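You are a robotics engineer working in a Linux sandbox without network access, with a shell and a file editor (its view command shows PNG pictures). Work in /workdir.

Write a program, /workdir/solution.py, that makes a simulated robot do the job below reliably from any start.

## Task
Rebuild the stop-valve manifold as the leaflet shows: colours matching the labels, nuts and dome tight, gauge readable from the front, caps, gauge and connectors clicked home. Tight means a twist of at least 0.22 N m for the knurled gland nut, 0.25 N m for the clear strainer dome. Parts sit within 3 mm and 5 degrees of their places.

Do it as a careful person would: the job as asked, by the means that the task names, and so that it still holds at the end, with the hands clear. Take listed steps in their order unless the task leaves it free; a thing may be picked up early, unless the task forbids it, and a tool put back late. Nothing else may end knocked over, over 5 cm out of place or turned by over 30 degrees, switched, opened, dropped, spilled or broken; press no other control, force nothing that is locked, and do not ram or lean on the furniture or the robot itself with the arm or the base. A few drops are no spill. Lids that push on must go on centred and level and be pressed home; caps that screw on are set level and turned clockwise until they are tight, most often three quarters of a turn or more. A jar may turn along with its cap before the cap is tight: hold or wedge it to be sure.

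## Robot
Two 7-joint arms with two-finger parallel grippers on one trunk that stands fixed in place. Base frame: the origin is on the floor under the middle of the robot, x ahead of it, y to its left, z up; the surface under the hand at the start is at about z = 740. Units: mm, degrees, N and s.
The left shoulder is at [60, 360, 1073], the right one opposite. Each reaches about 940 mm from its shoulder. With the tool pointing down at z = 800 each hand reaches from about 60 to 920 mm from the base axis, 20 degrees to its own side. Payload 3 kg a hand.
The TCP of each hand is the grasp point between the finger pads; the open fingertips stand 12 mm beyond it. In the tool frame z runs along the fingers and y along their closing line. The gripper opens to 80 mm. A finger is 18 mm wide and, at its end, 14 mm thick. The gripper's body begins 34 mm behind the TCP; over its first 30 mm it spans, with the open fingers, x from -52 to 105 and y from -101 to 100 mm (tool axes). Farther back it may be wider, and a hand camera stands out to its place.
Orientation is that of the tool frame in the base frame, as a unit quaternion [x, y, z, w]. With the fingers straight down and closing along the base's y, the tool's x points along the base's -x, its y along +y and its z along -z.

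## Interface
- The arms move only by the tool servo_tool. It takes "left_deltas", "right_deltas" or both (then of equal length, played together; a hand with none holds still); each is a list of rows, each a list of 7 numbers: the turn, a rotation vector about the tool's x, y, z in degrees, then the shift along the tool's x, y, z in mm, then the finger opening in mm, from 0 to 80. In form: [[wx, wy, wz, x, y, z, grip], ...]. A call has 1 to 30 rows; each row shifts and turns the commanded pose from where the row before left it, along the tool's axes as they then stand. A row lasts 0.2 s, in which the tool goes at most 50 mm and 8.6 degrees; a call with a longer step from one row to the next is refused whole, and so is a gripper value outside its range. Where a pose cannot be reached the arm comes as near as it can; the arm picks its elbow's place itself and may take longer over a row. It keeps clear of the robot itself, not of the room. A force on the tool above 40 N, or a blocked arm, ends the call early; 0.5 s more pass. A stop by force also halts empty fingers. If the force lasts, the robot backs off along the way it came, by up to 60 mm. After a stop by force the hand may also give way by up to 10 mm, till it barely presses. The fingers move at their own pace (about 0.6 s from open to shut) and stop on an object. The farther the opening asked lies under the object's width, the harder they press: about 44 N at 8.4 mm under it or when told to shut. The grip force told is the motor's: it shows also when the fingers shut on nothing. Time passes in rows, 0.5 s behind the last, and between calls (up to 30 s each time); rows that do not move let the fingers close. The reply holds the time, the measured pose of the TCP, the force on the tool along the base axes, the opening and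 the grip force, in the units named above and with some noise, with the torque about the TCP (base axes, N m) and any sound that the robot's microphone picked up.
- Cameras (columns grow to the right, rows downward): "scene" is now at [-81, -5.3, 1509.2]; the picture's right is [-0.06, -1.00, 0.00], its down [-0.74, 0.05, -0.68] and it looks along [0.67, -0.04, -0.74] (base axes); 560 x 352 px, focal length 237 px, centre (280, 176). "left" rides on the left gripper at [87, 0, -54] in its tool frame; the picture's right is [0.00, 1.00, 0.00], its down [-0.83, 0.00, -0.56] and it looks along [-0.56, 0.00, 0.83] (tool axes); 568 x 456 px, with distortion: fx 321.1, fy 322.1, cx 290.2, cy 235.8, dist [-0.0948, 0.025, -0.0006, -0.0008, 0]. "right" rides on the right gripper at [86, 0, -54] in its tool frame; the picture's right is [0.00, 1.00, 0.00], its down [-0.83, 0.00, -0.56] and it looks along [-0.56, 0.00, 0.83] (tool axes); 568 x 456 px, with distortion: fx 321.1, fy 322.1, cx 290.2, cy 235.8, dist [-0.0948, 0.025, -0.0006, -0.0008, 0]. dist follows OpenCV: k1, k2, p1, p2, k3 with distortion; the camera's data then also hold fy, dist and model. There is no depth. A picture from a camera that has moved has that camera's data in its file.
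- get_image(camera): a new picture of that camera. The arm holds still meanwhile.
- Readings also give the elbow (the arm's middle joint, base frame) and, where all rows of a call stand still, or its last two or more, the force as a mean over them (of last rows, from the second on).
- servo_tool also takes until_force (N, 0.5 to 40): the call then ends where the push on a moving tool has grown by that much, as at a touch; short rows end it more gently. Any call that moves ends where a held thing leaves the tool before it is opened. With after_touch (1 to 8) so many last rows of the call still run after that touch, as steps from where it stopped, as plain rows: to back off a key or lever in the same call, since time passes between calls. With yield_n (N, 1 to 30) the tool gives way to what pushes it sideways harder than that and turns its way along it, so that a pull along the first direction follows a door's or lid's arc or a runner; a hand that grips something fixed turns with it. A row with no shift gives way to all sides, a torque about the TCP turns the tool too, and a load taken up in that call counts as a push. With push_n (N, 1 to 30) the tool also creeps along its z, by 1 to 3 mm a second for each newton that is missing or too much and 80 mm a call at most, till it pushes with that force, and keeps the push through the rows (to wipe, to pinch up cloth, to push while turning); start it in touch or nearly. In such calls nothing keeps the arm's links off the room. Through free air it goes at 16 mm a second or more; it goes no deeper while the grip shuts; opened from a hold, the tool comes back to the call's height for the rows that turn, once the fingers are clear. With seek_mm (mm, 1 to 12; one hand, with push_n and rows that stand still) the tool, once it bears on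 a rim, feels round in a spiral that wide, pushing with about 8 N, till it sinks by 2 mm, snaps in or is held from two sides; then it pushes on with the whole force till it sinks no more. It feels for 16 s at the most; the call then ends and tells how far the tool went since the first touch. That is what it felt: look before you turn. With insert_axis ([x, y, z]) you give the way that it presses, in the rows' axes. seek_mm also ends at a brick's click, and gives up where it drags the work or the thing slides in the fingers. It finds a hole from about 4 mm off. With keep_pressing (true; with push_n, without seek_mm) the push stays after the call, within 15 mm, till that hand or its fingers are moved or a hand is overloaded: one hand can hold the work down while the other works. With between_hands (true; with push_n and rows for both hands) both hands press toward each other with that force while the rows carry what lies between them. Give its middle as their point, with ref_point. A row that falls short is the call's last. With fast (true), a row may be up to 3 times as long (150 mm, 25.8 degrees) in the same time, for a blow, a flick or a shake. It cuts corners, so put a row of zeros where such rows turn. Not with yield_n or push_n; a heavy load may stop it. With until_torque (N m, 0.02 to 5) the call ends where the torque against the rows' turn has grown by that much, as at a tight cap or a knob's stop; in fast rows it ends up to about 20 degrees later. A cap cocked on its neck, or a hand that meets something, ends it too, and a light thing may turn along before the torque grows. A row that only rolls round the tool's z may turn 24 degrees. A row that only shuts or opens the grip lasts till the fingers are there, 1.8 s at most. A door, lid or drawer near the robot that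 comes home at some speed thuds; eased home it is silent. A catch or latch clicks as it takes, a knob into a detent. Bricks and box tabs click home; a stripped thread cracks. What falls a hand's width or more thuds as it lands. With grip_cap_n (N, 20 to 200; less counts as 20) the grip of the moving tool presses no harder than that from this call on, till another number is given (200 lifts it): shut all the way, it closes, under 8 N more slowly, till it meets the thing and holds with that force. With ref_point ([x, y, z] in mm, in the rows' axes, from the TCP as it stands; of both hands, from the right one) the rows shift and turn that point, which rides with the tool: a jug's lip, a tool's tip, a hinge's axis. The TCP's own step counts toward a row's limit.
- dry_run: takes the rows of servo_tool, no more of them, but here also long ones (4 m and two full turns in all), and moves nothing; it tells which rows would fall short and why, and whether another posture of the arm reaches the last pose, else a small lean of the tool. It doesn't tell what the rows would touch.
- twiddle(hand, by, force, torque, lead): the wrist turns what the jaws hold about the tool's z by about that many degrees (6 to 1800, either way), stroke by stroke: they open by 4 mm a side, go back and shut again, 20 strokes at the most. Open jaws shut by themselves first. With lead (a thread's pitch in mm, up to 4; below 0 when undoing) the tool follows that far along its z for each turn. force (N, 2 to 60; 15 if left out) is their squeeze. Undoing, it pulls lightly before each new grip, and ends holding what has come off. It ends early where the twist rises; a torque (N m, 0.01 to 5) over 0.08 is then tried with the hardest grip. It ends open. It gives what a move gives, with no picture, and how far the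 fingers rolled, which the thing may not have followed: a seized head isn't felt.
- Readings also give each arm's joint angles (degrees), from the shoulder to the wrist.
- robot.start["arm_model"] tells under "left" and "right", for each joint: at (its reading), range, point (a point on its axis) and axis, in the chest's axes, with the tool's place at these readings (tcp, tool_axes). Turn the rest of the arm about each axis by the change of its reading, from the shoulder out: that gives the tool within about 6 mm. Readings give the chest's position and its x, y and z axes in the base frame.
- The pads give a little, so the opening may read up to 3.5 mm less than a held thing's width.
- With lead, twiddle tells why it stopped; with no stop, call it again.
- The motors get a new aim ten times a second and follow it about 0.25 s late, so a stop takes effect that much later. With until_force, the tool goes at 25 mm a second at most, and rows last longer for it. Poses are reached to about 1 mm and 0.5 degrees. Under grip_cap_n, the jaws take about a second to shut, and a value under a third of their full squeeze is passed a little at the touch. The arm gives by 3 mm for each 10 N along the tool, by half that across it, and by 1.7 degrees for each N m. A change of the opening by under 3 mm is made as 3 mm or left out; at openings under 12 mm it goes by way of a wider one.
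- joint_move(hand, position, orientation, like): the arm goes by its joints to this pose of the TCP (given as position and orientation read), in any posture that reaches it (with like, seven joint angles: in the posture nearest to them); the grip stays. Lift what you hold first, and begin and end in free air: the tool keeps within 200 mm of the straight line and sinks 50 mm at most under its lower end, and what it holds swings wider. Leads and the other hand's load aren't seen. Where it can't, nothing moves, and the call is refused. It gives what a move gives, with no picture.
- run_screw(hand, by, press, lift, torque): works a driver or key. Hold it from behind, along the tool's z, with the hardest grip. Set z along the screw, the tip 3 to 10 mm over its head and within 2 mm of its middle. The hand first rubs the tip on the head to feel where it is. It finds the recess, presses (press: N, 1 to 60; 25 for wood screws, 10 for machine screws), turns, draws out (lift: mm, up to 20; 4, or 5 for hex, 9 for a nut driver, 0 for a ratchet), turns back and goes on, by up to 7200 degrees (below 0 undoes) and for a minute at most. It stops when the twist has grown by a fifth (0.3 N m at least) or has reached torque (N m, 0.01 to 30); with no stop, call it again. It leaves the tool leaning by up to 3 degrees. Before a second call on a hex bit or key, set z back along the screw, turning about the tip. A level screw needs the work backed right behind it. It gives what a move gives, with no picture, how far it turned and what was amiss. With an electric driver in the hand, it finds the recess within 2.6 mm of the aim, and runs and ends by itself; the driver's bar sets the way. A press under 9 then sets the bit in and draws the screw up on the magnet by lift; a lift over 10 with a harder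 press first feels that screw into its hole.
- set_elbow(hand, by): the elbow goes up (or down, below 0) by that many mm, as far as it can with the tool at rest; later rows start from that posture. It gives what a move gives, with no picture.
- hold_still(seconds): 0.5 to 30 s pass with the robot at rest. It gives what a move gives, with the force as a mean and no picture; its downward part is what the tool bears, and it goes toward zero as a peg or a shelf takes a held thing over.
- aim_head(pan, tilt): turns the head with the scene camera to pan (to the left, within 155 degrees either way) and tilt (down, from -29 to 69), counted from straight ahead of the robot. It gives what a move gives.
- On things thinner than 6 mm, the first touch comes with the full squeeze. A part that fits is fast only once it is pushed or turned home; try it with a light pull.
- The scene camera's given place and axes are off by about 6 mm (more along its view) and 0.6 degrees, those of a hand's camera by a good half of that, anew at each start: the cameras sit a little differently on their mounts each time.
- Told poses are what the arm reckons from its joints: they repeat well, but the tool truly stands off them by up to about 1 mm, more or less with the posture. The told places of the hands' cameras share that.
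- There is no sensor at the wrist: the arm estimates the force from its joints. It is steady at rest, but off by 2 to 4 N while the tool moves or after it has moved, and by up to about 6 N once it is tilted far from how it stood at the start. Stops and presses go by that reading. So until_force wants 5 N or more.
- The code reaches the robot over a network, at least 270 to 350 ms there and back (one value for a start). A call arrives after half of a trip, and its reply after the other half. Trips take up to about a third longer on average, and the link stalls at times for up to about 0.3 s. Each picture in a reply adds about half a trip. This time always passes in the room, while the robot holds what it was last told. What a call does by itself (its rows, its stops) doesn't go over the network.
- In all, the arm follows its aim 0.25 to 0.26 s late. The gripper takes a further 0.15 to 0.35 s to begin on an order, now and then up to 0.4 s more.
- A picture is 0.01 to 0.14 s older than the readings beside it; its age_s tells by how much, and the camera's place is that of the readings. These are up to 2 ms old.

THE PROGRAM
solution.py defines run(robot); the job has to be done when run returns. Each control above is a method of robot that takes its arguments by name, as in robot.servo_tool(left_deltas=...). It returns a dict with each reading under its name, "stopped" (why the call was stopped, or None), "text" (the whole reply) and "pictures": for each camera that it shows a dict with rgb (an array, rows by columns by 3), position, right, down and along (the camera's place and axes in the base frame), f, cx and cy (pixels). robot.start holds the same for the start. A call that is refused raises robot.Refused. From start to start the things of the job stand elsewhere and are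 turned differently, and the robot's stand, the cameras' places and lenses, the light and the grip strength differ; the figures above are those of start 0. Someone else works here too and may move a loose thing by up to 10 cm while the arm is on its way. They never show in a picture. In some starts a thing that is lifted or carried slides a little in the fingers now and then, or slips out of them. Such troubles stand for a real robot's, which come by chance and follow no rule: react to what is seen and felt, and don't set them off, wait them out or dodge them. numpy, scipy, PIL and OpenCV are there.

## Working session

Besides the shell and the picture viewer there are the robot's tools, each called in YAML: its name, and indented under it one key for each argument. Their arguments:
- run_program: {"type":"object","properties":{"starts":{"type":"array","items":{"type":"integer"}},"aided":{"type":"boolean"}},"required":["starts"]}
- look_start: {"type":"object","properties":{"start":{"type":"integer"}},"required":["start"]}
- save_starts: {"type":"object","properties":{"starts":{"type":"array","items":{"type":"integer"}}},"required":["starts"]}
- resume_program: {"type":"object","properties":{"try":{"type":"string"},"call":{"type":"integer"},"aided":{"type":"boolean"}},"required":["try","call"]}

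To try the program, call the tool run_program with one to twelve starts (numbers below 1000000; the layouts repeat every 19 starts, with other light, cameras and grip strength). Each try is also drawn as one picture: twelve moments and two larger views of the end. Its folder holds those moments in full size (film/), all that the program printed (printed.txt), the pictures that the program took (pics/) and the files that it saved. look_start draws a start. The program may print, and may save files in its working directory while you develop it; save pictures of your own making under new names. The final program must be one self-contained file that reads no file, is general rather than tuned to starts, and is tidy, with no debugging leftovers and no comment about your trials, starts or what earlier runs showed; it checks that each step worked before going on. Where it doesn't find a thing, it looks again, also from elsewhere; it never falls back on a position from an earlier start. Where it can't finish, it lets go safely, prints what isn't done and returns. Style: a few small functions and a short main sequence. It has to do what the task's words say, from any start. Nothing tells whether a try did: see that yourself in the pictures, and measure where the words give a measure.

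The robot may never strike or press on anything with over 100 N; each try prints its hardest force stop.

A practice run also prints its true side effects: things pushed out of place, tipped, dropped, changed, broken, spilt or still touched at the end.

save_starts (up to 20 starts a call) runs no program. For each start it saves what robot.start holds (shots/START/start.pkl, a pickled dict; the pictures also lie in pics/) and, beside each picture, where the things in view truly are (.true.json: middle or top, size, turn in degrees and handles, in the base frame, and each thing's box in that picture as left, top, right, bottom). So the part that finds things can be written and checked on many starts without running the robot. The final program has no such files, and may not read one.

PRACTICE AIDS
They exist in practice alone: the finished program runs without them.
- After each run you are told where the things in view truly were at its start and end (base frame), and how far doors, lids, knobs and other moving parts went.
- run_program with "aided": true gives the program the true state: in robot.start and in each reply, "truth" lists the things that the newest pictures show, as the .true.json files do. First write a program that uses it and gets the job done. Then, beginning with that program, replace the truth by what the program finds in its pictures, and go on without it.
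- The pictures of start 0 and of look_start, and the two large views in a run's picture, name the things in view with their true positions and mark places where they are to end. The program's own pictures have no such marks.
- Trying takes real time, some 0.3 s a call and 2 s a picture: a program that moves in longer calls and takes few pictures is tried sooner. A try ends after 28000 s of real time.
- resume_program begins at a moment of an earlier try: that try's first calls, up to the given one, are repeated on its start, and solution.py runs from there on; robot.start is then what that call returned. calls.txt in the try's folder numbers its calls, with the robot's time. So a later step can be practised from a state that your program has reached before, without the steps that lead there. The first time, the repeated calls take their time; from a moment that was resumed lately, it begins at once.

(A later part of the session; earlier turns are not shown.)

```bash
cd /workdir; cat src/g_plan.py
```

```text
# ---------------------------------------------------------------- loose parts

@dataclass(eq=False)
class Part:
    kind: Kind
    pose: Pose
    lost: bool = False      # it may not be where its pose says
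    square: bool = True     # it is known to stand plumb
    searches: int = 0       # since it was last in a hand

    def points(self, spacing=1.4):
        return self.pose.apply(shell(self.kind.body, spacing))

    @property
    def middle(self):
        return self.pose.apply(self.kind.middle)

    @property
    def level(self):
        """Whether it stands on its foot or on its head."""
        return abs(self.pose.lean - 90) > 84

    @property
    def sunk(self):
        """Whether it stands in a hole of the rack or the manifold."""
        return self.kind.tall and not self.kind.screws and self.pose.lean < 12 and self.pose.pos[2] > TABLE + 3

    @property
    def visible(self):
        """Its body, without the foot that a hole hides; of the clear dome on its side, just the outline."""
        if self.kind == DOME and abs(self.pose.lean - 90) < 50:
            return LYING_DOME
        return self.kind.body + hiding([Ring(-1, 14, 40, 0, "brass")] * int(self.sunk))

    def observed(self, views, span=4.5, reaches=(3, 2, 1.5)):
        """The part as it lies in views, and how well it fits them."""
        kind, pose, shifts = self.kind, self.pose, (8, 8, (3 - self.square) * (len(views) > 1 and self.kind != DOME))
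        if not self.square:
            pose, rating = settle(views, self.visible, pose, freedoms(shifts, (8, 8, 8)), span, reaches)
        if self.square or 90 - abs(pose.lean - 90) < (2.5 if kind.tall else 6):
            ways = freedoms(shifts, (0, 0, 10 * (kind == WHEEL)))
            pose, rating = settle(views, self.visible, pose.plumbed(), ways, span, reaches)
        return replace(self, pose=pose).oriented(views), rating

    def oriented(self, views):
        """The part turned, where its outline does not tell: the right way up, and the gauge as its dial shows."""
        kind, pose = self.kind, self.pose
        over = pose.moved(np.r_[0, 0, 0, 180 * pose.rot[:, 0]], kind.middle)
        if kind.hollow:
            pose = max(pose, over, key=lambda pose: plainness(views, pose, kind.body[-1]))
        if kind.reversible and pose.lean > 110:
            pose = over
        return replace(self, pose=read_dial(views, pose) if kind == GAUGE and pose.lean < 15 else pose)


def standing(kind):
    """The poses, over the origin, in which a part stands on the table or in a rack."""
    foot = TABLE + (7 if kind in (GAUGE, CONNECTOR) else 0)
    return [Pose(foot * UP, turn([0, 0, yaw])) for yaw in ((0, 15, 30) if kind == WHEEL else (0,))]


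def fallen(kind):
    """Groups of poses, over the origin, in which a part may rest on the table, the plate, the rack or the casting."""
    groups = [[pose.rot for pose in standing(kind)]] + [[turn([0, 180, 0])]] * (not kind.reversible)
    span = 90 if kind == DOME else 180  # the lying dome looks nearly square
    for lean in (60, 90) if kind == GAUGE else (90,):
        groups += [[turn([0, 0, first + yaw]) @ turn([0, lean, 0]) for yaw in range(0, span, 18)]
                   for first in range(0, 180 if kind.reversible else 360, span)]
    points = shell(kind.body, 6)
    return [[Pose((TABLE + floor + 0.5 - np.min(points @ rot[2])) * UP - rot @ kind.middle * (1, 1, 0), rot)
             for rot in rots for floor in (0, 8, 21, 46)] for rots in groups]


def cocked(views, seat):
    """The likeliest pose of a ring that lies or hangs on its neck's rim or sticks under it, and its rating."""
    guesses = [(SEAL.body + hiding([Ring(-20, SEAL.travel - rise, 18, 0, "brass")]),
                seat.outer(Pose(turn([0, 0, yaw]) @ (shift, 0, rise), turn([0, 0, yaw]) @ turn([0, lean, 0]))))
               for lean, shift, rise in ((0, 4, 19), (10, 0, 10), (17, 0.5, 13.5), (31, 2, 14))
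               for yaw in range(0, 360, 30)]
    body, pose = max(guesses, key=lambda guess: rate(views, *guess)[0])
    return settle(views, body, pose, freedoms((3, 3, 2), (8, 8, 0)), 2.5)


# ---------------------------------------------------------------- choosing how to take and set down a part

@dataclass
class Grasp:
    arm: Arm
    yaw: float
    tilt: float
    bank: float
    height: float           # of the pads' middle on the part
    width: float
    wall: float = 0.0       # how far the pads are off the part's axis, along their closing line
    aside: float = 0.0      # and across that line
    endwise: bool = False   # they take a lying part by its two ends
    lowest: float = 0.0     # the height under which the tool would touch something

    PLAY = 11

    @property
    def opening(self):
        return self.width + self.PLAY

    def station(self, part):
        skew = 0 if part.level or self.endwise else wrap(heading(part.pose.rot[:, 2]) - self.yaw, 180)
        yaw = self.yaw + np.clip(skew, -15, 15)
        ahead, across, _ = attitude(yaw, 0).T
        x, y, z = (part.pose.apply(self.height * UP) + self.wall * across + self.aside * ahead
                   - 3 * attitude(yaw, self.tilt, self.bank)[:, 2])
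        return station_at((x, y, max(z, self.lowest)), yaw, self.tilt, self.bank)

    def held(self, part, station=None):
        """The part's pose to the tool once the fingers, shut at a station, have squared and centred it."""
        held = tool_at((self.station(part) if station is None else station)[:5]).inner(part.pose)
        return held.shifted((0, -self.wall - held.apply(self.height * UP)[1], 0))

    def cover(self, part):
        """How much of the part's length lies between the pads; nothing if the part would meet the palm."""
        held, body = self.held(part), part.kind.body
        heights = np.arange(0, part.kind.height, 0.5)
        gripped = np.any([(heights > ring.bottom) & (heights < ring.top)
                          for ring in body if self.wall or self.endwise or abs(2 * ring.outer - self.width) < 3], 0)
        x, _, z = held.apply(heights[gripped, None] * UP).T
        return np.sum((np.abs(x) < 8) & (np.abs(z - 3) < 8.5)) / 2 * (held.apply(shell(body, 6))[:, 2].min() > -31)


@dataclass
class Move:
    """Taking a part to its seat, or first to a clearing."""
    cost: float = np.inf
    part: Part = None
    grasp: Grasp = None
    direct: bool = False

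    @property
    def awkward(self):
        return self.cost > 20


def holds(arm, part, tilt, bank):
    """The ways in which the fingers could close on a part at a tilt and a bank, each with a toll."""
    kind, axis = part.kind, heading(part.pose.rot[:, 2])
    yaws = arm.yaws(part.middle) if part.level else arm.yaws(part.middle, axis, 180)
    asides = (0, 5 * np.sign(tilt)) if abs(tilt) > 25 and part.level else (0,)
    for yaw, grip, wall, aside in itertools.product(yaws, kind.grips, {kind.wall, -kind.wall}, asides):
        yield abs(aside) / 3 + kind.grips.index(grip), Grasp(arm, yaw, tilt, bank, *grip, wall, aside)
    if abs(part.pose.lean - 90) < 10 and not bank:
        for skew, aside in ((0, 0), (0, 5), (0, -5), (10, 0), (-10, 0)):
            for yaw in arm.yaws(part.middle, axis + 90 + skew, 180):
                yield bool(skew or aside), Grasp(arm, yaw, tilt, 0, kind.height / 2, kind.height, 0, aside, True)


def grasps(arm, part, tilt, bank, space):
    """The ways in which an arm can take a part at a tilt and a bank, each with its cost."""
    floor = max(TABLE, part.points(6)[:, 2].min() - 1)
    for toll, grasp in holds(arm, part, tilt, bank):
        station = grasp.station(part)
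        if arm.slack(station) > 1:
            grasp.lowest = station[2] + space.overlap(tool_at(station).apply(hand_points(grasp.opening)), floor) + 1
            cover = grasp.cover(part)
            strain = arm.strain(grasp.station(part), grasp.opening, space) if cover >= 3 else np.inf
            if strain < np.inf:
                blind = space.hides(part.middle, tool_at(raised(station, 30)).apply(MOUNT_PLACE))
                yield strain + 6 / cover + toll + 6 * blind, grasp


def holding(held, foot, yaw):
    """The station that stands a part, held in this pose to the tool, upright on a point."""
    tilt = heading(-held.rot[::-2, 2])
    return station_at(foot - attitude(yaw, tilt) @ held.pos, yaw, tilt)


def cheapest(options):
    return min(options, key=lambda option: option[0], default=(np.inf, None))


def seating(grasp, kind, held, seat, space):
    """The cheapest yaw at which to bring a held part to its seat, with its cost."""
    arm, foot = grasp.arm, seat.pos + 22 * bool(kind.wall) * UP
    spin = heading(tool_at(holding(held, foot, 0)).outer(held).rot[:, 0])
    yaws = arm.yaws(foot, heading(seat.rot[:, 0]) - spin, kind.period) if kind.period else arm.yaws(foot)
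    return cheapest((arm.strain(holding(held, foot, yaw), grasp.opening, space), yaw) for yaw in yaws)


def restings(grasp, kind, held, spots, space, limit=np.inf):
    """The stations at which a held part can be let go on the table, each with its cost; upright is cheapest."""
    arm, upright = grasp.arm, 90 if grasp.endwise else holding(held, UP, 0)[4]
    for lean, ease in itertools.product((0, -90, 90, 180), (0, 6, 12)):
        tilt = wrap(upright + lean) - ease * np.sign(wrap(upright + lean))
        heights = attitude(0, tilt)[2]
        depth = -np.min(held.apply(shell(kind.body, 3)) @ heights)
        drop = max(0, 2 - np.min(hand_points(grasp.opening) @ heights) - depth)
        toll = (abs(lean) + ease + drop ** 2 / 2) / 3
        needless = ease and (abs(tilt) < 20 or kind.tall and not lean)
        if not -61 < tilt < 41 or drop > 14 or toll + 1 > limit or needless:
            continue
        for spot in spots:
            for yaw in arm.yaws(spot, period=30):
                aside = attitude(yaw, tilt) @ held.apply(kind.middle) * (1, 1, 0)
                station = station_at(spot - aside + (depth + drop) * UP, yaw, tilt)
                cost = arm.strain(station, grasp.opening, space) + toll
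                if abs(lean) == 90 and cost < np.inf:
                    cost += arm.strain(station_at(spot + 28 * UP, yaw, -55 if lean < 0 else 35), grasp.opening, space)
                yield cost, station


def best_move(bench, part, seat, best, ignoring=()):
    """The cheapest move of a part toward a seat (or aside, without one), unless the best so far is cheaper."""
    kind, space, spots = part.kind, bench.space(part, *ignoring), bench.clearings(part)
    plain = [Grasp(arm, 0, 0, 0, *kind.grips[0], kind.wall) for arm in bench.arms if seat]
    least = min([12] + [seating(grasp, replace(kind, period=0), grasp.held(Part(kind, seat)), seat, space)[0]
                        for grasp in plain])
    for tilt, bank in sorted(itertools.product(range(-60, 41, 5), (0, -18, 18)), key=lambda pair: slant(*pair)):
        if slant(tilt, bank) + least > best.cost:
            break
        fitting = tilt == 0 if kind.screws or kind.wall else -26 < tilt < 21
        direct = seat and part.pose.lean < 6 and fitting and not bank
        options = [option for arm in bench.arms for option in grasps(arm, part, tilt, bank, space)]
        for cost, grasp in sorted(options, key=lambda option: option[0]):
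            held, detour = grasp.held(part), least + 6
            rest = seating(grasp, kind, held, seat, space)[0] if direct and cost + least < best.cost else np.inf
            detour += cheapest(restings(grasp, kind, held, spots, space, min(rest, best.cost - cost) - detour))[0]
            if cost + min(rest, detour) < best.cost:
                best = Move(cost + min(rest, detour), part, grasp, rest <= detour)
    return best


def plan(bench, parts, port):
    """The cheapest move toward a port of any of the parts, or of a neighbour that makes that move awkward."""
    best = Move()
    for part in parts:
        best = best_move(bench, part, bench.seat(part.kind, port), best)
    for part in parts if best.awkward else ():
        near = [other for other in bench.known() if other is not part and norm(other.middle - part.middle) < 150]
        ideal = best_move(bench, part, bench.seat(part.kind, port), Move(best.cost - 5), near) if near else Move()
        if ideal.part:
            hand = ideal.grasp.arm.points(ideal.grasp.station(part), ideal.grasp.opening)
            aside = best_move(bench, min(near, key=lambda other: cdist(hand, other.points(6)).min()), None, Move(35))
            best = aside if aside.part else best
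    return best


def raking(bench, part):
    """The cheapest way to hook the shut, slanting fingers into the ring and draw it back: start and end, or None."""
    space, options = bench.space(part), []
    for arm, tilt, length in itertools.product(bench.arms, (-45, -30), (35, 50, 70)):
        for yaw in arm.yaws(part.middle):
            hooks = [Grasp(arm, yaw, tilt, 0, 15.2, -Grasp.PLAY, aside=-way) for way in (4, length / 2, length)]
            cost = sum(arm.strain(hook.station(part), 0, space) for hook in hooks)
            options += [(cost - length / 10, hooks[::2])] if cost < np.inf else []
    return cheapest(options)[1]
```

```bash
cd /workdir; cat src/f_arm.py; cat src/a_head.py; cat drops.py; cat cont.sh
```

```text
# ---------------------------------------------------------------- arms
# A station is a pose of the tool: x, y, z, yaw, tilt, bank. Its yaw is not wrapped, so the wrist stays in its range.

class Trouble(Exception):
    """A step did not work."""


class Stuck(Trouble):
    """A step did not work, and trying again will not help."""


def tool_at(station):
    return Pose(station[:3], attitude(*station[3:]))


def station_at(point, yaw=0.0, tilt=0.0, bank=0.0):
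    return np.array([*point, yaw, tilt, bank], float)


def raised(station, rise):
    return station + (0, 0, rise, 0, 0, 0)


def slant(tilt, bank):
    """What it costs that the tool is not upright."""
    return abs(tilt) / 12 + abs(bank) / 3


def between(start, goal, stride):
    count = int(max(norm((goal - start)[:3]) / stride, norm((goal - start)[3:]) / 7.5)) + 1
    return np.linspace(start, goal, count + 1)[1:]


class Arm:
    STILL = [0] * 6
    BALL = np.array([attitude(yaw, tilt)[:, 2] for tilt in (12, 32, 52, 75) for yaw in range(tilt, 360 + tilt, 30)])

    def __init__(self, robot, hand):
        self.robot, self.hand, self.side = robot, hand, 1 if hand == "left" else -1
        self.shoulder = np.array([60, 360 * self.side, 1073])
        self.rest = station_at((380, 540 * self.side, 1060))
        self.opening, self.mount, self.white, self.clicked = 80.0, np.zeros(6), None, False
        self.load = self.grasp = self.held = None
        self.goal, self.shunned = self.rest, np.zeros((0, 6))
        self.read(robot.start)

    def read(self, reply):
        self.tool = Pose(np.array(reply[f"{self.hand}_position"], float),
                         Rotation.from_quat(reply[f"{self.hand}_orientation"]).as_matrix())
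        self.gap, self.joints = reply[f"{self.hand}_finger_gap"], reply[f"{self.hand}_joint angles"]
        middle, rot = self.middle_yaw(self.tool.pos), self.tool.rot
        self.station = station_at(self.tool.pos, middle + wrap(heading(-rot[:, 0]) - middle),
                                  np.degrees(np.arcsin(-rot[2, 0])), heading(-rot[2, :0:-1]))
        if self.load:
            self.load.pose = self.tool.outer(self.held)
            if "left the tool" in (reply["stopped"] or "") or self.gap < 2:
                self.load = None
                raise Trouble("it slipped out of the fingers")

    def call(self, control, **options):
        try:
            reply = getattr(self.robot, control)(**options)
        except self.robot.Refused as refusal:
            raise Trouble(f"{control} was refused: {refusal}")
        self.clicked |= any(line.startswith("heard") and ("snap" in line or "click" in line)
                            for line in reply["text"].splitlines())
        return reply

    def servo(self, rows, **options):
        """Plays rows of turn and shift; returns why it stopped short, if it did."""
        reply = self.call("servo_tool", **{f"{self.hand}_deltas": [[*map(float, row), self.opening] for row in rows]},
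                          **options)
        self.read(reply)
        return reply["stopped"]

    def follow(self, stations, **options):
        tools = [self.tool, *map(tool_at, stations)]
        steps = [before.inner(after) for before, after in zip(tools, tools[1:])]
        rows = [[*Rotation.from_matrix(step.rot).as_rotvec(degrees=True), *step.pos] for step in steps]
        return self.servo(rows + [self.STILL], **options)

    def go(self, goal, stride=45.0, within=2.0, **options):
        """Goes straight to a station; returns why it stopped short, if it did."""
        for _ in range(3 + len(between(self.station, goal, stride)) // 29):
            stopped = self.follow(between(self.station, goal, stride)[:29], **options)
            if stopped or norm((self.station - goal) * (1, 1, 1, 1.5, 1.5, 1.5)) < within:
                return stopped
        return "out of reach"

    def move(self, goal, stride=45.0, within=2.0, **options):
        stopped = self.go(goal, stride, within, **options)
        if stopped:
            raise Trouble(f"the {self.hand} arm stopped: {stopped}")

    def sink(self, station, force):
        """Goes down slowly till it pushes with a force; it aims past the station, as the arm gives up and outward."""
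        goal = raised(station, -1 - 0.7 * force)
        goal[:2] += 0.1 * (force - 6) * unit((self.shoulder - goal[:3])[:2])
        self.follow(between(self.station, goal, max(1.4, norm(self.station - goal) / 28)), until_force=force)

    def roll(self, yaw, lead=0.0, **options):
        """Turns the upright tool about its own axis to a yaw, following a thread's lead."""
        angle = self.station[3] - yaw
        count = int(abs(angle) / 22.5) + 1
        return self.servo([np.array([0, 0, 1, 0, 0, lead / 360]) * angle / count] * count, **options)

    def grip(self, opening):
        if opening != self.opening:
            self.opening, self.load = float(opening), None
            self.servo([self.STILL])

    def resists(self):
        """Whether the held part stays where it is under a light pull."""
        return bool(self.go(raised(self.station, 14), 1.5, until_force=9))

    def release(self):
        if self.opening == 0 and self.gap > 2:
            self.grip(self.gap + 10)

    def withdraw(self):
        self.release()
        self.go(raised(self.station, 55), 20, within=12)

    def look(self):
        picture = self.call("get_image", camera=self.hand)["pictures"][self.hand]
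        return View(picture, self.tool, self.gap, self.mount, self.white)

    @property
    def twisted(self):
        """Whether the elbow has wandered far from its place on top."""
        return abs(self.joints[2]) > 55

    def untwist(self):
        self.read(self.call("joint_move", hand=self.hand, position=self.rest[:3].tolist(), orientation=[0, 1, 0, 0],
                            like=[0, 0, 0, 120, 0, 60, 0]))

    def middle_yaw(self, point):
        return heading(point[:3] - self.shoulder) - 45 * self.side

    def yaws(self, point, first=0.0, period=15):
        """The yaws, a period apart, that the wrist can take at a point."""
        middle = self.middle_yaw(point)
        yaws = middle + wrap(np.arange(first, first + 359, period) - middle)
        return yaws[np.abs(yaws - middle) < 152]

    def limb(self, tool):
        """The last joint, the wrist and the way from there to the elbow, with the elbow on top."""
        along = tool.rot[:, 2]
        last = tool.pos - 207 * along
        out = last - self.shoulder
        wrist = last - 88 * unit(out - along * (out @ along))
        span, back = norm(self.shoulder - wrist), unit(self.shoulder - wrist)
        bend = np.arccos(min(1, (392 ** 2 + span ** 2 - 326 ** 2) / (2 * 392 * span)))
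        return last, wrist, np.cos(bend) * back + np.sin(bend) * unit(UP - back * back[2])

    def slack(self, station):
        """How many millimetres or degrees the arm is from the ends of its reach and the wrist's ranges."""
        tool = tool_at(station)
        last, wrist, forearm = self.limb(tool)
        span, back, inward = norm(wrist - self.shoulder), unit(forearm + 0.21 * UP), unit(wrist - last)
        bend = heading((-back @ tool.rot[:, 2], back @ inward))
        spin = heading((back + max(0, 0.35 - back @ inward) * inward) @ tool.rot)
        nominal = self.middle_yaw(station) - station[3]
        roll = nominal + wrap(-spin - 45 * self.side - nominal)
        return min(719 - span, span - 230, 280 + self.side * station[1], 154 - abs(roll), bend + 8)

    def clouds(self, station, opening):
        """Points on the hand, and points on the underside of the wrist and the forearm."""
        tool = tool_at(station)
        last, wrist, forearm = self.limb(tool)
        across = unit(np.array([forearm[1], -forearm[0], 0]))
        balls = [(tool.apply((0, 0, -z)), 46) for z in (130, 160, 185)] + [((last + wrist) / 2, 54), (last, 54)]
        balls += [(wrist + side * across + far * forearm, 54) for side in (-50, 0, 50) for far in (0, 50, 100, 150)]
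        return tool.apply(hand_points(opening)), np.concatenate([at + radius * self.BALL for at, radius in balls])

    def points(self, station, opening):
        return np.concatenate(self.clouds(station, opening))

    def strain(self, station, opening, space):
        """What a station costs: little when it is upright, well within reach, clear of things and free of troubles."""
        slack = min(self.slack(station), self.slack(raised(station, 60)))
        if slack < 1:
            return np.inf
        twist = wrap(station[3] - heading(station[:3] - self.shoulder))
        troubles = np.exp(-np.square((self.shunned - station) / (50, 50, 1000, 25, 12, 12)).sum(1)).sum()
        return (sum(map(space.crowding, self.clouds(station, opening))) + 8 * troubles
                + slant(*station[4:]) + 12 / (slack + 2) + abs(twist) / 150)

    def route(self, goal):
        """Stations that lead to the goal; a strained arm draws in and rights the hand before it turns it."""
        enough = min(20, self.slack(self.station), self.slack(goal)) - 1
        if min(map(self.slack, between(self.station, goal, 30))) > enough:
            return np.array([self.station, goal])
        drawn = [station_at(end[:3], end[3]) for end in (self.station, goal)]
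        for end in drawn:
            reach = (end[:3] - self.shoulder)[:2]
            end[:2] = self.shoulder[:2] + unit(reach) * min(norm(reach), 590)
        return np.array([self.station, *drawn, goal])

    def travel(self, goal, space):
        """Rises, crosses clear of everything, and comes down on the goal."""
        self.goal, route = goal, self.route(goal)
        load = self.held.apply(shell(self.load.kind.body, 6)) if self.load else np.zeros((0, 3))
        stations = [route[0], *np.concatenate([between(a, b, 12) for a, b in zip(route, route[1:])])]
        clouds = [np.r_[self.points(station, round(self.gap)), tool_at(station).apply(load)] for station in stations]
        height = max(station[2] + space.shortfall(cloud) for station, cloud in zip(stations, clouds))
        route[:, 2] = np.maximum(route[:, 2], height)
        for station in (*route, goal):
            if norm(station - self.station) > 3:
                self.move(station, 25 if self.load else 45, within=8)

    def viewpoints(self, point, space):
        """Stations, spread round a point, from which the camera looks down on it."""
        stations = []
        for yaw in self.middle_yaw(point) + np.arange(-130, 131, 32.5):
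            for slope in (15, 28, 42):
                rot = attitude(yaw, slope - 34)
                station = station_at(point - rot @ (MOUNT_PLACE + 250 * MOUNT_TURN[:, 2]), yaw, slope - 34)
                if self.slack(station) > 8 and space.crowding(self.points(station, 80)) == 0:
                    stations.append(station)
                    break
        return stations[::(1 + (len(stations) > 4)) * (1 if self.station[3] < self.middle_yaw(point) else -1)]
"""Rebuilds the stop-valve manifold: finds the parts with the hand cameras and fits them in the leaflet's order."""
import itertools
from dataclasses import dataclass, field, replace
from functools import cache, cached_property, lru_cache

import cv2
import numpy as np
from numpy.linalg import norm
from scipy import ndimage
from scipy.optimize import least_squares
from scipy.spatial.distance import cdist
from scipy.spatial.transform import Rotation

TABLE = 740.0
UP = np.array([0.0, 0.0, 1.0])
MOUNT_PLACE = np.array([86.8, 0.0, -53.6])
MOUNT_TURN = Rotation.from_euler("xyz", [-34.27, 0, 90], degrees=True).as_matrix()
AREA = (260, 1100, -600, 600)
CELL = 2.0


def unit(v):
    return v / (norm(v, axis=-1, keepdims=True) + 1e-12)


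def turn(vector):
    """The matrix of a rotation vector in degrees."""
    return Rotation.from_rotvec(vector, degrees=True).as_matrix()


def heading(vector):
    return np.degrees(np.arctan2(vector[1], vector[0]))


def wrap(angle, period=360):
    return (angle + period / 2) % period - period / 2


def attitude(yaw, tilt, bank=0.0):
    """The tool pointing down, banked about its x, tilted so that its camera sinks, then turned about the vertical."""
    (cy, ct, cb), (sy, st, sb) = np.cos(np.radians([yaw, tilt, bank])), np.sin(np.radians([yaw, tilt, bank]))
    unbanked = np.array([[-cy * ct, -sy, cy * st], [-sy * ct, cy, sy * st], [-st, 0, -ct]])
    return unbanked @ np.array([[1, 0, 0], [0, cb, -sb], [0, sb, cb]])


def sample(image, pixels):
    """Bilinear samples of an image at an array of pixel positions."""
    flat = pixels.reshape(-1, 2).astype(np.float32)
    flat = np.resize(flat, (-(-len(flat) // 512), 512, 2))
    values = cv2.remap(image, flat, None, cv2.INTER_LINEAR, borderMode=cv2.BORDER_REPLICATE)
    return values.reshape(-1, *image.shape[2:])[:pixels.size // 2].reshape(pixels.shape[:-1] + image.shape[2:])


def ground(area, cell, height):
    """The middles of a level grid's cells; rows run along x."""
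    x, y = (np.arange(low + cell / 2, high, cell) for low, high in (area[:2], area[2:]))
    return np.stack(np.broadcast_arrays(x[:, None], y, height), -1)


def box(low, high, spacing):
    """Points on the faces of a box."""
    axes = [np.linspace(a, b, int(np.ceil(abs(b - a) / spacing)) + 1) for a, b in zip(low, high)]
    points = np.stack(np.meshgrid(*axes), -1).reshape(-1, 3)
    return points[np.any((points == low) | (points == high), 1)]


@dataclass
class Pose:
    pos: np.ndarray
    rot: np.ndarray = field(default_factory=lambda: np.eye(3))

    @property
    def lean(self):
        return np.degrees(np.arccos(np.clip(self.rot[2, 2], -1, 1)))

    def apply(self, points):
        return self.pos + np.asarray(points, float) @ self.rot.T

    def local(self, points):
        return (points - self.pos) @ self.rot

    def outer(self, pose):
        """A pose given in this one's axes, in the base frame."""
        return Pose(self.apply(pose.pos), self.rot @ pose.rot)

    def inner(self, pose):
        """A pose given in the base frame, in this one's axes."""
        return Pose(self.local(pose.pos), self.rot.T @ pose.rot)

    def shifted(self, shift):
        return Pose(self.pos + shift, self.rot)

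    def moved(self, step, pivot):
        """Turned by the rotation vector step[3:] about one of its own points, and shifted by step[:3]."""
        rot = turn(step[3:]) @ self.rot
        return Pose(self.apply(pivot) + step[:3] - rot @ pivot, rot)

    def plumbed(self):
        """With its axis, which is nearly plumb, made wholly so."""
        return Pose(self.pos, turn(np.degrees(np.cross(self.rot[:, 2], UP * self.rot[2, 2]))) @ self.rot)


# ---- practice only: let go of some parts on the way, to exercise the recovery
import os as _os
_RNG = np.random.default_rng(int.from_bytes(_os.urandom(4), 'little')); _DROP = dict(left=None, seen=set())
_P = dict(cartridge=.3, nut=.2, handwheel=.2, cap=.3, ring=.4, strainer=.6, dome=.6, gauge=.6, connector=.35)
_travel0, _servo0 = Arm.travel, Arm.servo
def _travel(arm, goal, space):
    _DROP['left'] = None
    if arm.load and id(arm.load) not in _DROP['seen']:
        _DROP['seen'].add(id(arm.load))
        if _RNG.random() < _P[arm.load.kind.name.split()[-1]]:
            _DROP['left'] = 2 + int(_RNG.random() * (4 + 0.8 * norm((goal - arm.station)[:2]) / 25))
    try: return _travel0(arm, goal, space)
    finally: _DROP['left'] = None
def _servo(arm, rows, **options):
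    k = _DROP['left']
    if k is None or not arm.load or k >= len(rows):
        if k is not None: _DROP['left'] -= len(rows)
        return _servo0(arm, rows, **options)
    _DROP['left'] = None; wide = min(80, arm.gap + 8)
    arm.call('servo_tool', **{arm.hand + '_deltas': [[*map(float, r), wide if i >= k - 2 else 0] for i, r in enumerate(rows[:k + 2])] + [[0] * 6 + [wide]] * 2})
    _log('PRINT LET GO', arm.load.kind.name)
    return _servo0(arm, [arm.STILL])
Arm.travel, Arm.servo = _travel, _servo
#!/bin/bash
# cont.sh folder call [steps] : dev build that goes on from a logged state
cd /workdir; ./dev.sh >/dev/null; cat exphead.py >> solution.py
cat >> solution.py <<Y
def _run(robot):
    b=load_bench(robot,'$1',$2); _S['tag']='x'
    for kind,port in b.steps[b.step:][:${3:-99}]:
        if not fit(b,kind,port): print('Not done',kind.name)
    stand_clear(b)
Y
python3 -m py_compile solution.py && echo built
```

```bash
cd /workdir; cat src/c_shapes.py src/d_match.py src/d_search.py
```

```text
# ---------------------------------------------------------------- shapes

# colour: log(red/green), log(blue/green), log brightness against white paper; then their spreads
COLOURS = {
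    "red": (1.02, -0.1, -1.15, 0.28, 0.14, 0.6), "blue": (-0.35, 0.59, -1.05, 0.16, 0.14, 0.6),
    "green": (-0.6, -0.52, -1.25, 0.2, 0.15, 0.6), "orange": (0.72, -0.68, -1.0, 0.1, 0.14, 0.5),
    "brass": (0.23, -0.82, -0.82, 0.1, 0.22, 0.6), "black": (0.04, 0.0, -1.47, 0.08, 0.08, 0.32),
    "steel": (0.05, -0.03, -0.95, 0.1, 0.12, 0.55), "white": (0.0, 0.0, -0.35, 0.06, 0.07, 0.45),
    "clear": (-0.2, 0.15, -0.68, 0.1, 0.08, 0.5), "sheen": (-0.2, 0.15, -0.55, 0.08, 0.07, 0.5),
    "dark": (0.1, -0.1, -2.1, 0.3, 0.3, 0.55),
}


@dataclass(frozen=True)
class Ring:
    """A tube about an upright axis through (x, y). A body is a tuple of them; those not drawn only hide others."""
    bottom: float
    top: float
    outer: float
    inner: float
    colour: str
    x: float = 0.0
    y: float = 0.0
    lobes: float = 0.0
    drawn: bool = True

    def at(self, angles, radius, z):
        if radius == self.outer:
            radius = radius - self.lobes * np.cos(8 * angles)
        return np.stack(np.broadcast_arrays(self.x + radius * np.cos(angles), self.y + radius * np.sin(angles), z), -1)

    def holds(self, points):
        x, y = points[..., 0] - self.x, points[..., 1] - self.y
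        radius = np.hypot(x, y)
        outer = self.outer - self.lobes * np.cos(8 * np.arctan2(y, x)) if self.lobes else self.outer
        return ((radius < outer - 0.1) & (radius >= self.inner * 1.01)
                & (points[..., 2] > self.bottom + 0.05) & (points[..., 2] < self.top - 0.05))


def in_sight(body, points, eye):
    """Which points of a body the eye sees past the body itself."""
    path = points[:, None] + unit(eye - points)[:, None] * np.geomspace(0.8, 90, 30)[:, None]
    return ~np.any([ring.holds(path).any(1) for ring in body], 0)


def outline(body, eye):
    """Points and directions of the edges at which the eye sees past a body's rings, in the body's axes."""
    points, tangents = [], []
    for ring in (ring for ring in body if ring.drawn):
        spots, ways = [], []
        for radius, z in itertools.product({ring.outer, ring.inner} - {0}, (ring.bottom, ring.top)):
            angles = np.linspace(0, 2 * np.pi, 8 * int(2 + radius / 4), endpoint=False)
            spots.append(ring.at(angles, radius, z))
            ways.append(ring.at(angles + 0.02, radius, z) - ring.at(angles - 0.02, radius, z))
        towards = eye[:2] - (ring.x, ring.y)
        if norm(towards) > 2 * ring.outer:
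            for side in (1, -1):
                angle = np.arctan2(towards[1], towards[0]) + side * np.arccos(ring.outer / norm(towards))
                spots.append(ring.at(angle, ring.outer, np.arange(ring.bottom + 1.5, ring.top - 1, 2.5)))
                ways.append(np.tile(UP, (len(spots[-1]), 1)))
        spots, ways = np.concatenate(spots), np.concatenate(ways)
        beyond = spots + 1.2 * unit(spots - eye)
        crease = np.any([other.holds(beyond) for other in body if other.colour == ring.colour], 0)
        points.append(spots[~crease])
        tangents.append(ways[~crease])
    points, tangents = np.concatenate(points), unit(np.concatenate(tangents))
    seen = in_sight(body, points, eye)
    return points[seen], tangents[seen]


def skin(body, eye):
    """For each colour of a body, points well within the faces that the eye sees."""
    patches = {}
    angles = np.arange(12) * np.pi / 6
    for ring in (ring for ring in body if ring.drawn):
        radii = (ring.outer + ring.inner) / 2, max(ring.outer - 2, (ring.outer + ring.inner) / 2)
        points = [ring.at(angles, radius - 0.01, z) for radius in radii for z in (ring.bottom, ring.top)]
        facing = [np.full(12, abs(unit(eye)[2]) > 0.3)] * 4
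        for z in np.arange(ring.bottom + 4, ring.top - 2, 6):
            points.append(ring.at(angles, ring.outer, z))
            facing.append(np.c_[np.cos(angles), np.sin(angles)] @ unit(eye)[:2] > 0.35)
        points = np.concatenate(points)[np.concatenate(facing)]
        patches.setdefault(ring.colour, []).append(points[in_sight(body, points, eye)])
    return {colour: np.concatenate(points) for colour, points in patches.items() if sum(map(len, points))}


@cache
def shell(body, spacing):
    """Points all over the outside of a body."""
    points = []
    for ring in body:
        angles = np.linspace(0, 2 * np.pi, int(7 * ring.outer / spacing) + 4)
        points += [ring.at(angles, ring.outer, z) for z in np.arange(ring.bottom, ring.top, spacing)]
        points += [ring.at(angles, radius, z) for radius in np.arange(ring.outer, ring.inner, -spacing)
                   for z in (ring.bottom, ring.top)]
    return np.concatenate(points)


# ---------------------------------------------------------------- the parts and the manifold

@dataclass(frozen=True)
class Kind:
    """A kind of part. Heights count from its foot, that of the seat from the table."""
    name: str
    body: tuple
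    grips: tuple            # height of the pads' middle, and the part's width there
    seat: float             # where its foot ends up
    travel: float = 0.0     # the last stretch, over which it is screwed or pressed home
    screws: bool = False
    clicks: bool = False
    period: float = 0.0     # the turn after which it looks the same, if it is not round
    wall: float = 0.0       # the radius of the pads' middle, if it is taken by its wall
    reversible: bool = False
    hollow: bool = False    # only the hole in its foot tells which way up it is

    @property
    def height(self):
        return self.body[-1].top

    @property
    def middle(self):
        return np.array([0, 0, self.height / 2])

    @property
    def tall(self):
        return self.height > 40


def cartridge(colour):
    body = (Ring(0.8, 20.3, 9.8, 0, colour), Ring(20.3, 35, 6.8, 0, colour), Ring(35, 45.6, 4.9, 0, "brass"),
            Ring(45.6, 53.6, 3.4, 0, "brass"))
    return Kind(f"{colour} cartridge", body, ((33, 14), (46, 10)), 46)


def cap(colour):
    body = Ring(0.6, 9, 9.3, 3.8, colour), Ring(9, 12.9, 9.3, 0, colour)
    return Kind(f"{colour} cap", body, ((12, 19),), 92.5, travel=2, clicks=True, hollow=True)


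NUT = Kind("gland nut", (Ring(0.8, 12, 18.5, 14.5, "brass"), Ring(12, 14.8, 18.5, 7.3, "brass")),
           ((13, 38),), 55, travel=5, screws=True)
WHEEL = Kind("handwheel", (Ring(1.5, 10.7, 21, 4.9, "black", lobes=0.7),), ((11, 44),), 80, period=45, reversible=True)
SEAL = Kind("sealing ring", (Ring(0.1, 7.9, 25.9, 19.7, "orange"),), ((12.5, 8),), 46,
            travel=19, wall=21.8, reversible=True)
STRAINER = Kind("strainer", (Ring(0, 0.2, 9.7, 0, "dark"), Ring(1, 55, 12.7, 0, "steel"),
                             Ring(55.8, 56, 9.7, 0, "dark")), ((45, 26),), 46, reversible=True)
DOME = Kind("dome", (Ring(0.8, 16.1, 25.6, 23.6, "clear"), Ring(16.2, 16.5, 25.7, 23.6, "sheen"),
                     Ring(1, 49.5, 23.4, 0, "dark", drawn=False), Ring(50, 50.3, 19.6, 0, "sheen"),
                     Ring(16.6, 53, 23.7, 23.5, "clear")), ((40, 47.5), (29, 47.5)), 54, travel=6, screws=True)
LYING_DOME = Ring(0.8, 16.1, 25.6, 0, "clear"), Ring(16.6, 52, 23.7, 0, "clear")
GAUGE = Kind("gauge", (Ring(0.5, 14, 6, 0, "brass"), Ring(14, 24, 8.5, 0, "brass"), Ring(24, 41.6, 19.7, 0, "steel"),
                       Ring(41.6, 42.4, 18.1, 0, "white")), ((36, 40), (42, 40)), 32, travel=5, clicks=True, period=360)
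CONNECTOR = Kind("connector", (Ring(0.5, 14.7, 7.4, 2.7, "white"), Ring(14.7, 26.9, 11.4, 2.7, "white"),
                               Ring(26.9, 48.8, 5.5, 2.7, "white")), ((41, 12),), 24, travel=9.5, clicks=True)

# The manifold's axes start on the table under its first valve: x away from the labels, y toward the strainer.
VALVES = [(0, y) for y in (0, -66, -132)]
OUTLETS = [(-58, y) for _, y in VALVES]
BOWL, SOCKET = (0, 130), (0, 63)
PORTS = (*(Ring(46, 65, 14.2, 10.4, "brass", *port) for port in VALVES),
         *(Ring(14, 37, 12.5, 8, "brass", *port) for port in OUTLETS),
         Ring(46, 65, 19.2, 13.7, "brass", *BOWL), Ring(34, 45.5, 14, 6.5, "brass", *SOCKET))
BLOCKS = [((-97, -175, 0), (38, 175, 8)), ((-18, -154, 8), (18, 160, 46)), ((-11, 160, 8), (11, 178, 40)),
          *(((x, y - 9, 8), (0, y + 9, 30)) for x, y in OUTLETS)]
CASTING = np.concatenate([*(box(*block, 1.4) for block in BLOCKS), shell((Ring(8, 46, 28, 0, "brass", *BOWL),), 1.4)])


def leaflet(colours):
    """The parts and their ports in the leaflet's order, given the colours of the three labels."""
    return [*zip(map(cartridge, colours), VALVES), *((NUT, port) for port in VALVES),
            *((WHEEL, port) for port in VALVES), *zip(map(cap, colours), VALVES),
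            (SEAL, BOWL), (STRAINER, BOWL), (DOME, BOWL), (GAUGE, SOCKET), *((CONNECTOR, port) for port in OUTLETS)]


def seated(kind, port):
    """A part's body on its seat, in the manifold's axes."""
    return tuple(replace(ring, bottom=ring.bottom + kind.seat, top=ring.top + kind.seat, x=port[0], y=port[1])
                 for ring in kind.body)


def hiding(body):
    return tuple(replace(ring, drawn=False) for ring in body)


# ---------------------------------------------------------------- finding things in pictures

def edge_pixels(view, body, pose):
    """The body's outline in a view: its points in the body's axes, their pixels and their normals there."""
    points, tangents = outline(body, pose.local(view.pos))
    pixels = view.project(pose.apply(points))
    return points, pixels, unit(view.project(pose.apply(points + 0.1 * tangents)) - pixels)[:, ::-1] * [1, -1]


def share(samples, prior):
    """The mean, for each shift, of the values in pairs of weighted values and weights; it is low if they are few."""
    values, weights = np.concatenate(samples, -1).sum(-1)
    return np.maximum(values + prior, 0) / (weights + 10)


def tints(views, body, pose, shifts=np.zeros((1, 3))):
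    """How well, up to 1, the views show each of the body's colours at each shift of its pose."""
    colours = {}
    for view in views:
        for colour, spots in skin(body, pose.local(view.pos)).items():
            pixels = view.shifted_pixels(pose.apply(spots), shifts)
            seen = sample(view.mask, pixels)
            colours.setdefault(colour, []).append([likeness(sample(view.shades, pixels), colour) * seen, seen])
    return np.array([share(samples, 3) for samples in colours.values()])


def rate(views, body, pose, shifts=np.zeros((1, 3))):
    """How well, up to 1, the views' edges and colours agree with the body at each shift of its pose."""
    edges, colours = [], tints(views, body, pose, shifts)
    for view in views:
        points, _, normals = edge_pixels(view, body, pose)
        pixels = view.shifted_pixels(pose.apply(points), shifts)
        doubled = np.c_[normals[:, 0] ** 2 - normals[:, 1] ** 2, 2 * normals.prod(1)]
        edges.append([np.sum(sample(view.edges, pixels) * doubled, -1), sample(view.mask, pixels)])
    return share(edges, 0) * colours.prod(0) ** (0.5 / len(colours))


def edge_offsets(view, pixels, normals, reach):
    """How far along each normal the nearest strong edge lies, and how much that is worth."""
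    steps = np.arange(-reach - 1, reach + 1.01, 0.25)
    profile = sample(view.tones, pixels[:, None] + normals[:, None] * steps[:, None])
    rise = norm(profile[:, 4:] - profile[:, :-4], axis=-1)
    peak = np.argmax(rise * np.exp(-0.5 * (steps[2:-2] / reach) ** 2), 1)
    rise = rise * (np.abs(np.arange(rise.shape[1]) - peak[:, None]) <= 5)
    strength = rise.max(1)
    mass = np.maximum(rise - 0.7 * strength[:, None], 1e-9)
    worth = strength ** 2 / (strength ** 2 + 0.03 ** 2) * (sample(view.mask, pixels) > 0.99)
    return mass @ steps[2:-2] / mass.sum(1), worth


def exactness(views, body, pose):
    """The share of the body's outline that lies on the views' edges to within about half a pixel."""
    offsets, worth = np.hstack([edge_offsets(view, *edge_pixels(view, body, pose)[1:], 3) for view in views])
    return np.average(np.exp(-2 * offsets ** 2), weights=worth + 1e-6)


def refine(views, body, pose, ways, reaches):
    """Lays the body's outline on the views' edges. Ways are rows of shift and turn, as large as is likely."""
    pivot, spent = shell(body, 6).mean(0), np.zeros(len(ways))
    for reach in reaches:
        slopes, measures = [], []
        for view in views:
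            points, pixels, normals = edge_pixels(view, body, pose)
            measures.append(edge_offsets(view, pixels, normals, reach))
            slopes.append([np.sum((view.project(pose.moved(0.01 * way, pivot).apply(points)) - pixels) * normals, 1)
                           for way in ways])
        slopes, (offsets, worth) = 100 * np.hstack(slopes), np.hstack(measures)
        step = np.zeros(len(ways))
        for scale in np.geomspace(reach, 0.6, 5):
            weighted = slopes * worth / (1 + ((offsets - step @ slopes) / scale) ** 2)
            step = np.linalg.solve(weighted @ slopes.T + 2 * np.eye(len(step)), weighted @ offsets - 2 * spent)
        pose, spent = pose.moved(step @ ways, pivot), spent + step
    return pose


def freedoms(shifts, turns=(0, 0, 0)):
    ways = np.diag([*shifts, *turns]).astype(float)
    return ways[ways.any(1)]


def settle(views, body, pose, ways, span=4.5, reaches=(3, 2, 1.5)):
    """The best pose of the body within a span of the given one, and its rating."""
    shifts = ground((-span, span, -span, span), 1.0, 0).reshape(-1, 3)
    pose = refine(views, body, pose.shifted(shifts[rate(views, body, pose, shifts).argmax()]), ways, reaches)
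    return pose, rate(views, body, pose)[0]


def best_views(views, point, count=6):
    around = point + ground((-30, 30, -30, 30), 20, 0)
    return sorted(views, key=lambda view: -sample(view.mask, view.project(around)).mean() ** 3
                  * view.faces(point) / norm(view.pos - point))[:count]


def read_dial(views, pose):
    """The gauge's pose, turned so that its x points to the top of the dial: by the needle, then by opposite ticks."""
    angles, radii = np.radians(np.arange(0, 360, 0.5)), np.arange(3, 17, 0.5)
    spots = pose.apply([GAUGE.body[-1].at(angles, radius, GAUGE.height) for radius in radii])
    darkness = 0
    for view in views:
        pixels = view.project(spots)
        grey = sample(view.tones[..., 0], pixels)
        dark = np.clip(1 - grey / ndimage.maximum_filter1d(grey, 81, mode="wrap"), 0, 0.3) * sample(view.mask, pixels)
        darkness = darkness + ndimage.gaussian_filter1d(np.sqrt(dark), 4, mode="wrap")
    zeros = darkness[radii <= 14].mean(0).argmax() + np.arange(-16, 17)
    ticks = (zeros[:, None] - 45 * np.r_[0:5, 8:13]) % len(angles)
    zero = zeros[darkness[radii > 14].mean(0)[ticks].sum(1).argmax()]
    return Pose(pose.pos, pose.rot @ turn([0, 0, zero / 2 - 135]))


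def plainness(views, pose, top):
    """How bright the middle of a cap's top is against its rim: about 1, far less at a hole, 0.7 if it is not seen."""
    spots = pose.apply([top.at(np.arange(12) * np.pi / 6, radius, top.top) for radius in (1.5, 6.5)])
    seen = [sample(view.tones[..., 0], view.project(spots)).mean(1)
            for view in views if unit(pose.local(view.pos))[2] > 0.25]
    return np.divide(*sum(seen)) if seen else 0.7


def read_labels(views, manifold):
    """The colours of the three labels, from the first valve on."""
    def match(colour, valve):
        spots = manifold.apply(ground((-90, -78, valve[1] - 20, valve[1] + 20), 2, 8))
        return sum(likeness(sample(view.shades, view.project(spots)), colour).mean()
                   for view in best_views(views, spots[0, 0]))
    return max(itertools.permutations(("red", "blue", "green")), key=lambda colours: sum(map(match, colours, VALVES)))


class Focus:
    """Many views laid over each other on level planes: each plane shows sharply what lies at its height."""
    LAYER = 4.0

    def __init__(self, views, area=AREA):
        self.views, self.area, self.planes = views, area, {}

    def plane(self, layer):
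        """The edges and shades of a plane."""
        if layer not in self.planes:
            coarse = ground(self.area, 5 * CELL, TABLE + layer * self.LAYER)
            total = 1e-6
            for view in self.views:
                weight = np.clip(unit(view.pos - coarse)[..., 2:], 0, 1) ** 6 * view.faces(coarse)[..., None]
                fine = cv2.resize(np.float32(np.dstack([view.project(coarse), weight])), None, fx=5, fy=5)
                seen = cv2.remap(view.masked, fine[..., :2].copy(), None, cv2.INTER_LINEAR)
                total = total + seen * fine[..., 2:] / np.float32([*view.white, 255])
            balanced = total[..., :3] / total[..., 3:]
            self.planes[layer] = edges_of(tones_of(balanced), total[..., 3] > 0.01), shades_of(balanced)
        return self.planes[layer]

    def gather(self, points, maps):
        """The mean, for each cell as the origin, of what maps(layer, index) holds at the points."""
        cells = np.round((points - TABLE * UP) / (-CELL, -CELL, self.LAYER)).astype(int)
        return sum(np.roll(maps(layer, i), (x, y), (0, 1)) for i, (x, y, layer) in enumerate(cells)) / len(cells)

    def scores(self, body, pose, colour_map):
        """How well the body, seen from above, fits when its pose is shifted to each cell."""
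        eye = pose.local(pose.pos + 1e4 * UP)
        points, tangents = outline(body, eye)
        x, y, _ = (tangents @ pose.rot.T).T
        weights = np.maximum(tangents[:, 2], max(abs(pose.rot[2, 2]), 1 / len(body)))  # rims seen edge-on are faint
        doubled = np.float32([x * x - y * y, -2 * x * y] * weights / weights.mean()).T
        edges = self.gather(pose.apply(points), lambda layer, i: cv2.transform(self.plane(layer)[0], doubled[i:i + 1]))
        colours = [self.gather(pose.apply(spots), lambda layer, _: colour_map(layer, colour))
                   for colour, spots in skin(body, eye).items()]
        return np.maximum(edges, 0) * np.prod(colours, 0) ** (0.5 / len(colours))

    def proposals(self, body, poses, count, floors=None):
        """The likeliest places of a body, each in the best of the poses (over the origin) that lie on the floors."""
        cells = ground(self.area, CELL, 0)
        colour_map = lru_cache(40)(lambda layer, colour: likeness(self.plane(layer)[1], colour))
        best = choice = 0
        for index, pose in enumerate(poses):
            scores = self.scores(body, pose, colour_map)
            if floors is not None:
                low, high = (floor[cells_of(cells)].T - pose.apply(shell(body, 6))[:, 2].min() for floor in floors)
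                scores *= (low < 5) & (high > -5)
            best, choice = np.maximum(best, scores), np.where(scores > best, index, choice)
        peaks = np.argwhere(best == cv2.dilate(best, np.ones((11, 11))))
        peaks = peaks[np.argsort(-best[tuple(peaks.T)])[:count]]
        return [poses[choice[i, j]].shifted(cells[i, j]) for i, j in peaks]
```

```bash
cd /workdir; ./lg.sh 076_start316 "dome" "" 2>/dev/null | head -5; cat lg.sh; grep -n "dome" runs/076_start316/log.txt | head -60; cat exphead.py
```

```text
[421] PLAN dome (0, 130) [743.3 232.9 740. ] lean 0 left yaw -45 tilt 0 h 40 c1 t=840 cpu 0s J3 [-1, 44]
[424] seen #102 [742.9 233.2 740. ] lean 0 spin 0 rate 0.34 last 0.34 
[426] seen #103 [743. 233.5 740. ] lean 0 spin 0 rate 0.36 last 0.37 
[428] seen #104 [743. 233.6 740. ] lean 0 spin 0 rate 0.36 last 0.35 
[429] held [-0.3 0. 42.9] [0.2 0. ] gap 46.4 J [8, 48, 2, 90, -3, 42, -33]
#!/bin/bash
# lg.sh folder from to : compact log
sed -n "/$2/,/${3:-zzzz}/p" /workdir/runs/$1/log.txt | grep -v "stroke [0-9]* \[.*\] $\|until_torque\|TOUCH$" | sed -e 's/  */ /g' -e 's/; the commanded.*//' -e 's/it sank and bears.*/OK/' -e 's/stopped in row [0-9]* ([a-z]* hand)//' -e 's/the [a-z]* tool went since the first touch/went/' -e "s/servo_tool //" -e 's/clicked //' | cut -c1-${W:-175}
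173:[421] PLAN dome (0, 130) [743.3 232.9 740. ] lean 0 left yaw -45 tilt 0 h 40 c1  t=840 cpu 0s J3 [-1, 44]
179:[430] PRINT dome: it slipped out of the fingers
180:[431] SEARCH dome [742.4 232.7 882.5]
184:[442] PLAN dome (0, 130) [749.1 243.7 739.8] lean 4 left yaw -15 tilt 0 h 40 c2  t=878 cpu 1s J3 [28, 44]
190:[451] PRINT dome: it slipped out of the fingers
191:[451] SEARCH dome [752.5 244.9 866.4]
195:[462] PLAN dome (0, 130) [789.3 313.9 767.2] lean 93 left yaw -122 tilt -55 BANK h 29 c26 STAGE t=935 cpu 2s J3 [28, 44]
197:[465] PRINT dome: it is not where it was seen
198:[465] SEARCH dome [775.2 291.5 765.9]
202:[478] PLAN dome (0, 130) [761.8 267.1 762.7] lean 80 left yaw -119 tilt 20 h 40 c35 STAGE t=984 cpu 2s J3 [-8, 44]
206:[484] PRINT dome: the left arm stopped: stopped in row 11 (left hand): the force on the tool changed by as much as was asked; the commanded pose now lies on the row's line, as far along as the tool got
207:[484] SEARCH dome [773.  288.7 767.2]
211:[498] PLAN dome (0, 130) [761.3 266.9 762.8] lean 81 left yaw -119 tilt 30 h 29 c40 STAGE t=1042 cpu 2s J3 [-4, 44]
214:[503] PRINT dome: it is not where it was seen
216:[503] PRINT dome: none is seen where a hand can take it
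217:[503] PRINT Not done: dome

np.set_printoptions(precision=2, suppress=True, linewidth=200)
import re as _re, time as _time
class R:
    def __init__(s, r): s._r = r; s.start = r.start; s.Refused = r.Refused; s.quiet = False
    def __getattr__(s, name):
        def f(**k):
            t = _time.time(); r = getattr(s._r, name)(**k); s.last = r; s.F = r.get('right_force', getattr(s, '__dict__').get('F'))
            h = k.get('hand') or k.get('camera') or ('left' if 'left_deltas' in k else 'right')
            if name != 'get_image' and not s.quiet:
                extra = [l for l in r['text'].split('\n') if any(w in l for w in ('heard', 'stopped', 'rolled', 'first touch', 'seek', 'felt'))]
                rot = Rotation.from_quat(r[h + '_orientation']).as_matrix()
                print('%.0fs/%.0f' % (r['clock'], _time.time() - t), name[:5], {a: b for a, b in k.items() if 'deltas' not in a and a not in ('hand', 'insert_axis')}, np.array(r[h + '_position']), 'yaw %.0f' % (heading(rot[:, 1]) - 90), 'F', np.array(r[h + '_force']), 'Tz', r[h + '_ft_torque'][2], 'gap', r[h + '_finger_gap'], r[h + '_grip_force'], ' | '.join(extra).replace('the force on the tool changed by as much as was asked', 'TOUCH')[:130])
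            return r
        return f
    def truth(s, hand, *words):
        r = s.get_image(camera=hand)
        print('   truth', [(t['name'][-12:], list(map(float, t['centre'])), t.get('tilt'), t.get('yaw')) for t in r.get('truth', []) if any(w in t['name'] for w in words)])
def variant():
    n = int(open('/workdir/variant.txt').read()); open('/workdir/variant.txt', 'w').write(str(n + 1)); print('variant', n); return n
import pickle as _pk
def load_bench(r, folder, call):
    """The bench as it was at the last take_stock up to a call."""
    b = Bench(r); S = _pk.load(open('/workdir/runs/%s/states.pkl' % folder, 'rb')); D = S[max(c for c in S if c <= call)]
    kinds = {k.name: k for k, _ in leaflet(('red', 'blue', 'green'))}
    for a, l in zip(b.arms, D['arms']):
        a.mount, a.white, a.shunned, a.goal = l['mount'], l['white'], l['shunned'], l['goal']; a.opening = l['opening'] if call in S else 0.0 if r.start[a.hand + '_grip_force'] > 10 else float(round(a.gap))
    b.loose = [Part(kinds[n], Pose(p, q), l, sq, se) for n, p, q, l, sq, se in D['loose']]; b.fitted = tuple(Ring(*x) for x in D['fitted'])
    sc, bare = _pk.load(open('/workdir/runs/%s/scenery.pkl' % folder, 'rb'))
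    b.manifold = Pose(*D['manifold']); b.scenery = sc.astype(np.float32); b.bare = np.unpackbits(bare)[:sc.size].reshape(sc.shape) > 0; b.shifted = D['shifted']
    b.steps = [(kinds[n], p) for n, p in D['steps']]; b.step = D['step']
    b.first_parts = [Part(kinds[n], Pose(p, q), l) for n, p, q, l, _, _ in S[min(S)]['loose']]
    import glob as _g
    L = _pk.load(open('/workdir/runs/%s/views.pkl' % folder, 'rb'))['views'][:24]; A = {a.hand: a for a in b.arms}
    fs = [f for f in sorted(_g.glob('/workdir/runs/%s/pics/*.png' % folder), key=lambda f: int(f.split('/')[-1].split('_')[0])) if not f.split('/')[-1].startswith('000')]
    b.first_views = [View(dict(l['pic'], rgb=cv2.imread(f)[:, :, ::-1].copy()), Pose(*l['tool']), l['gap'], A[l['hand']].mount, A[l['hand']].white) for l, f in zip(L, fs)]
    return b
```

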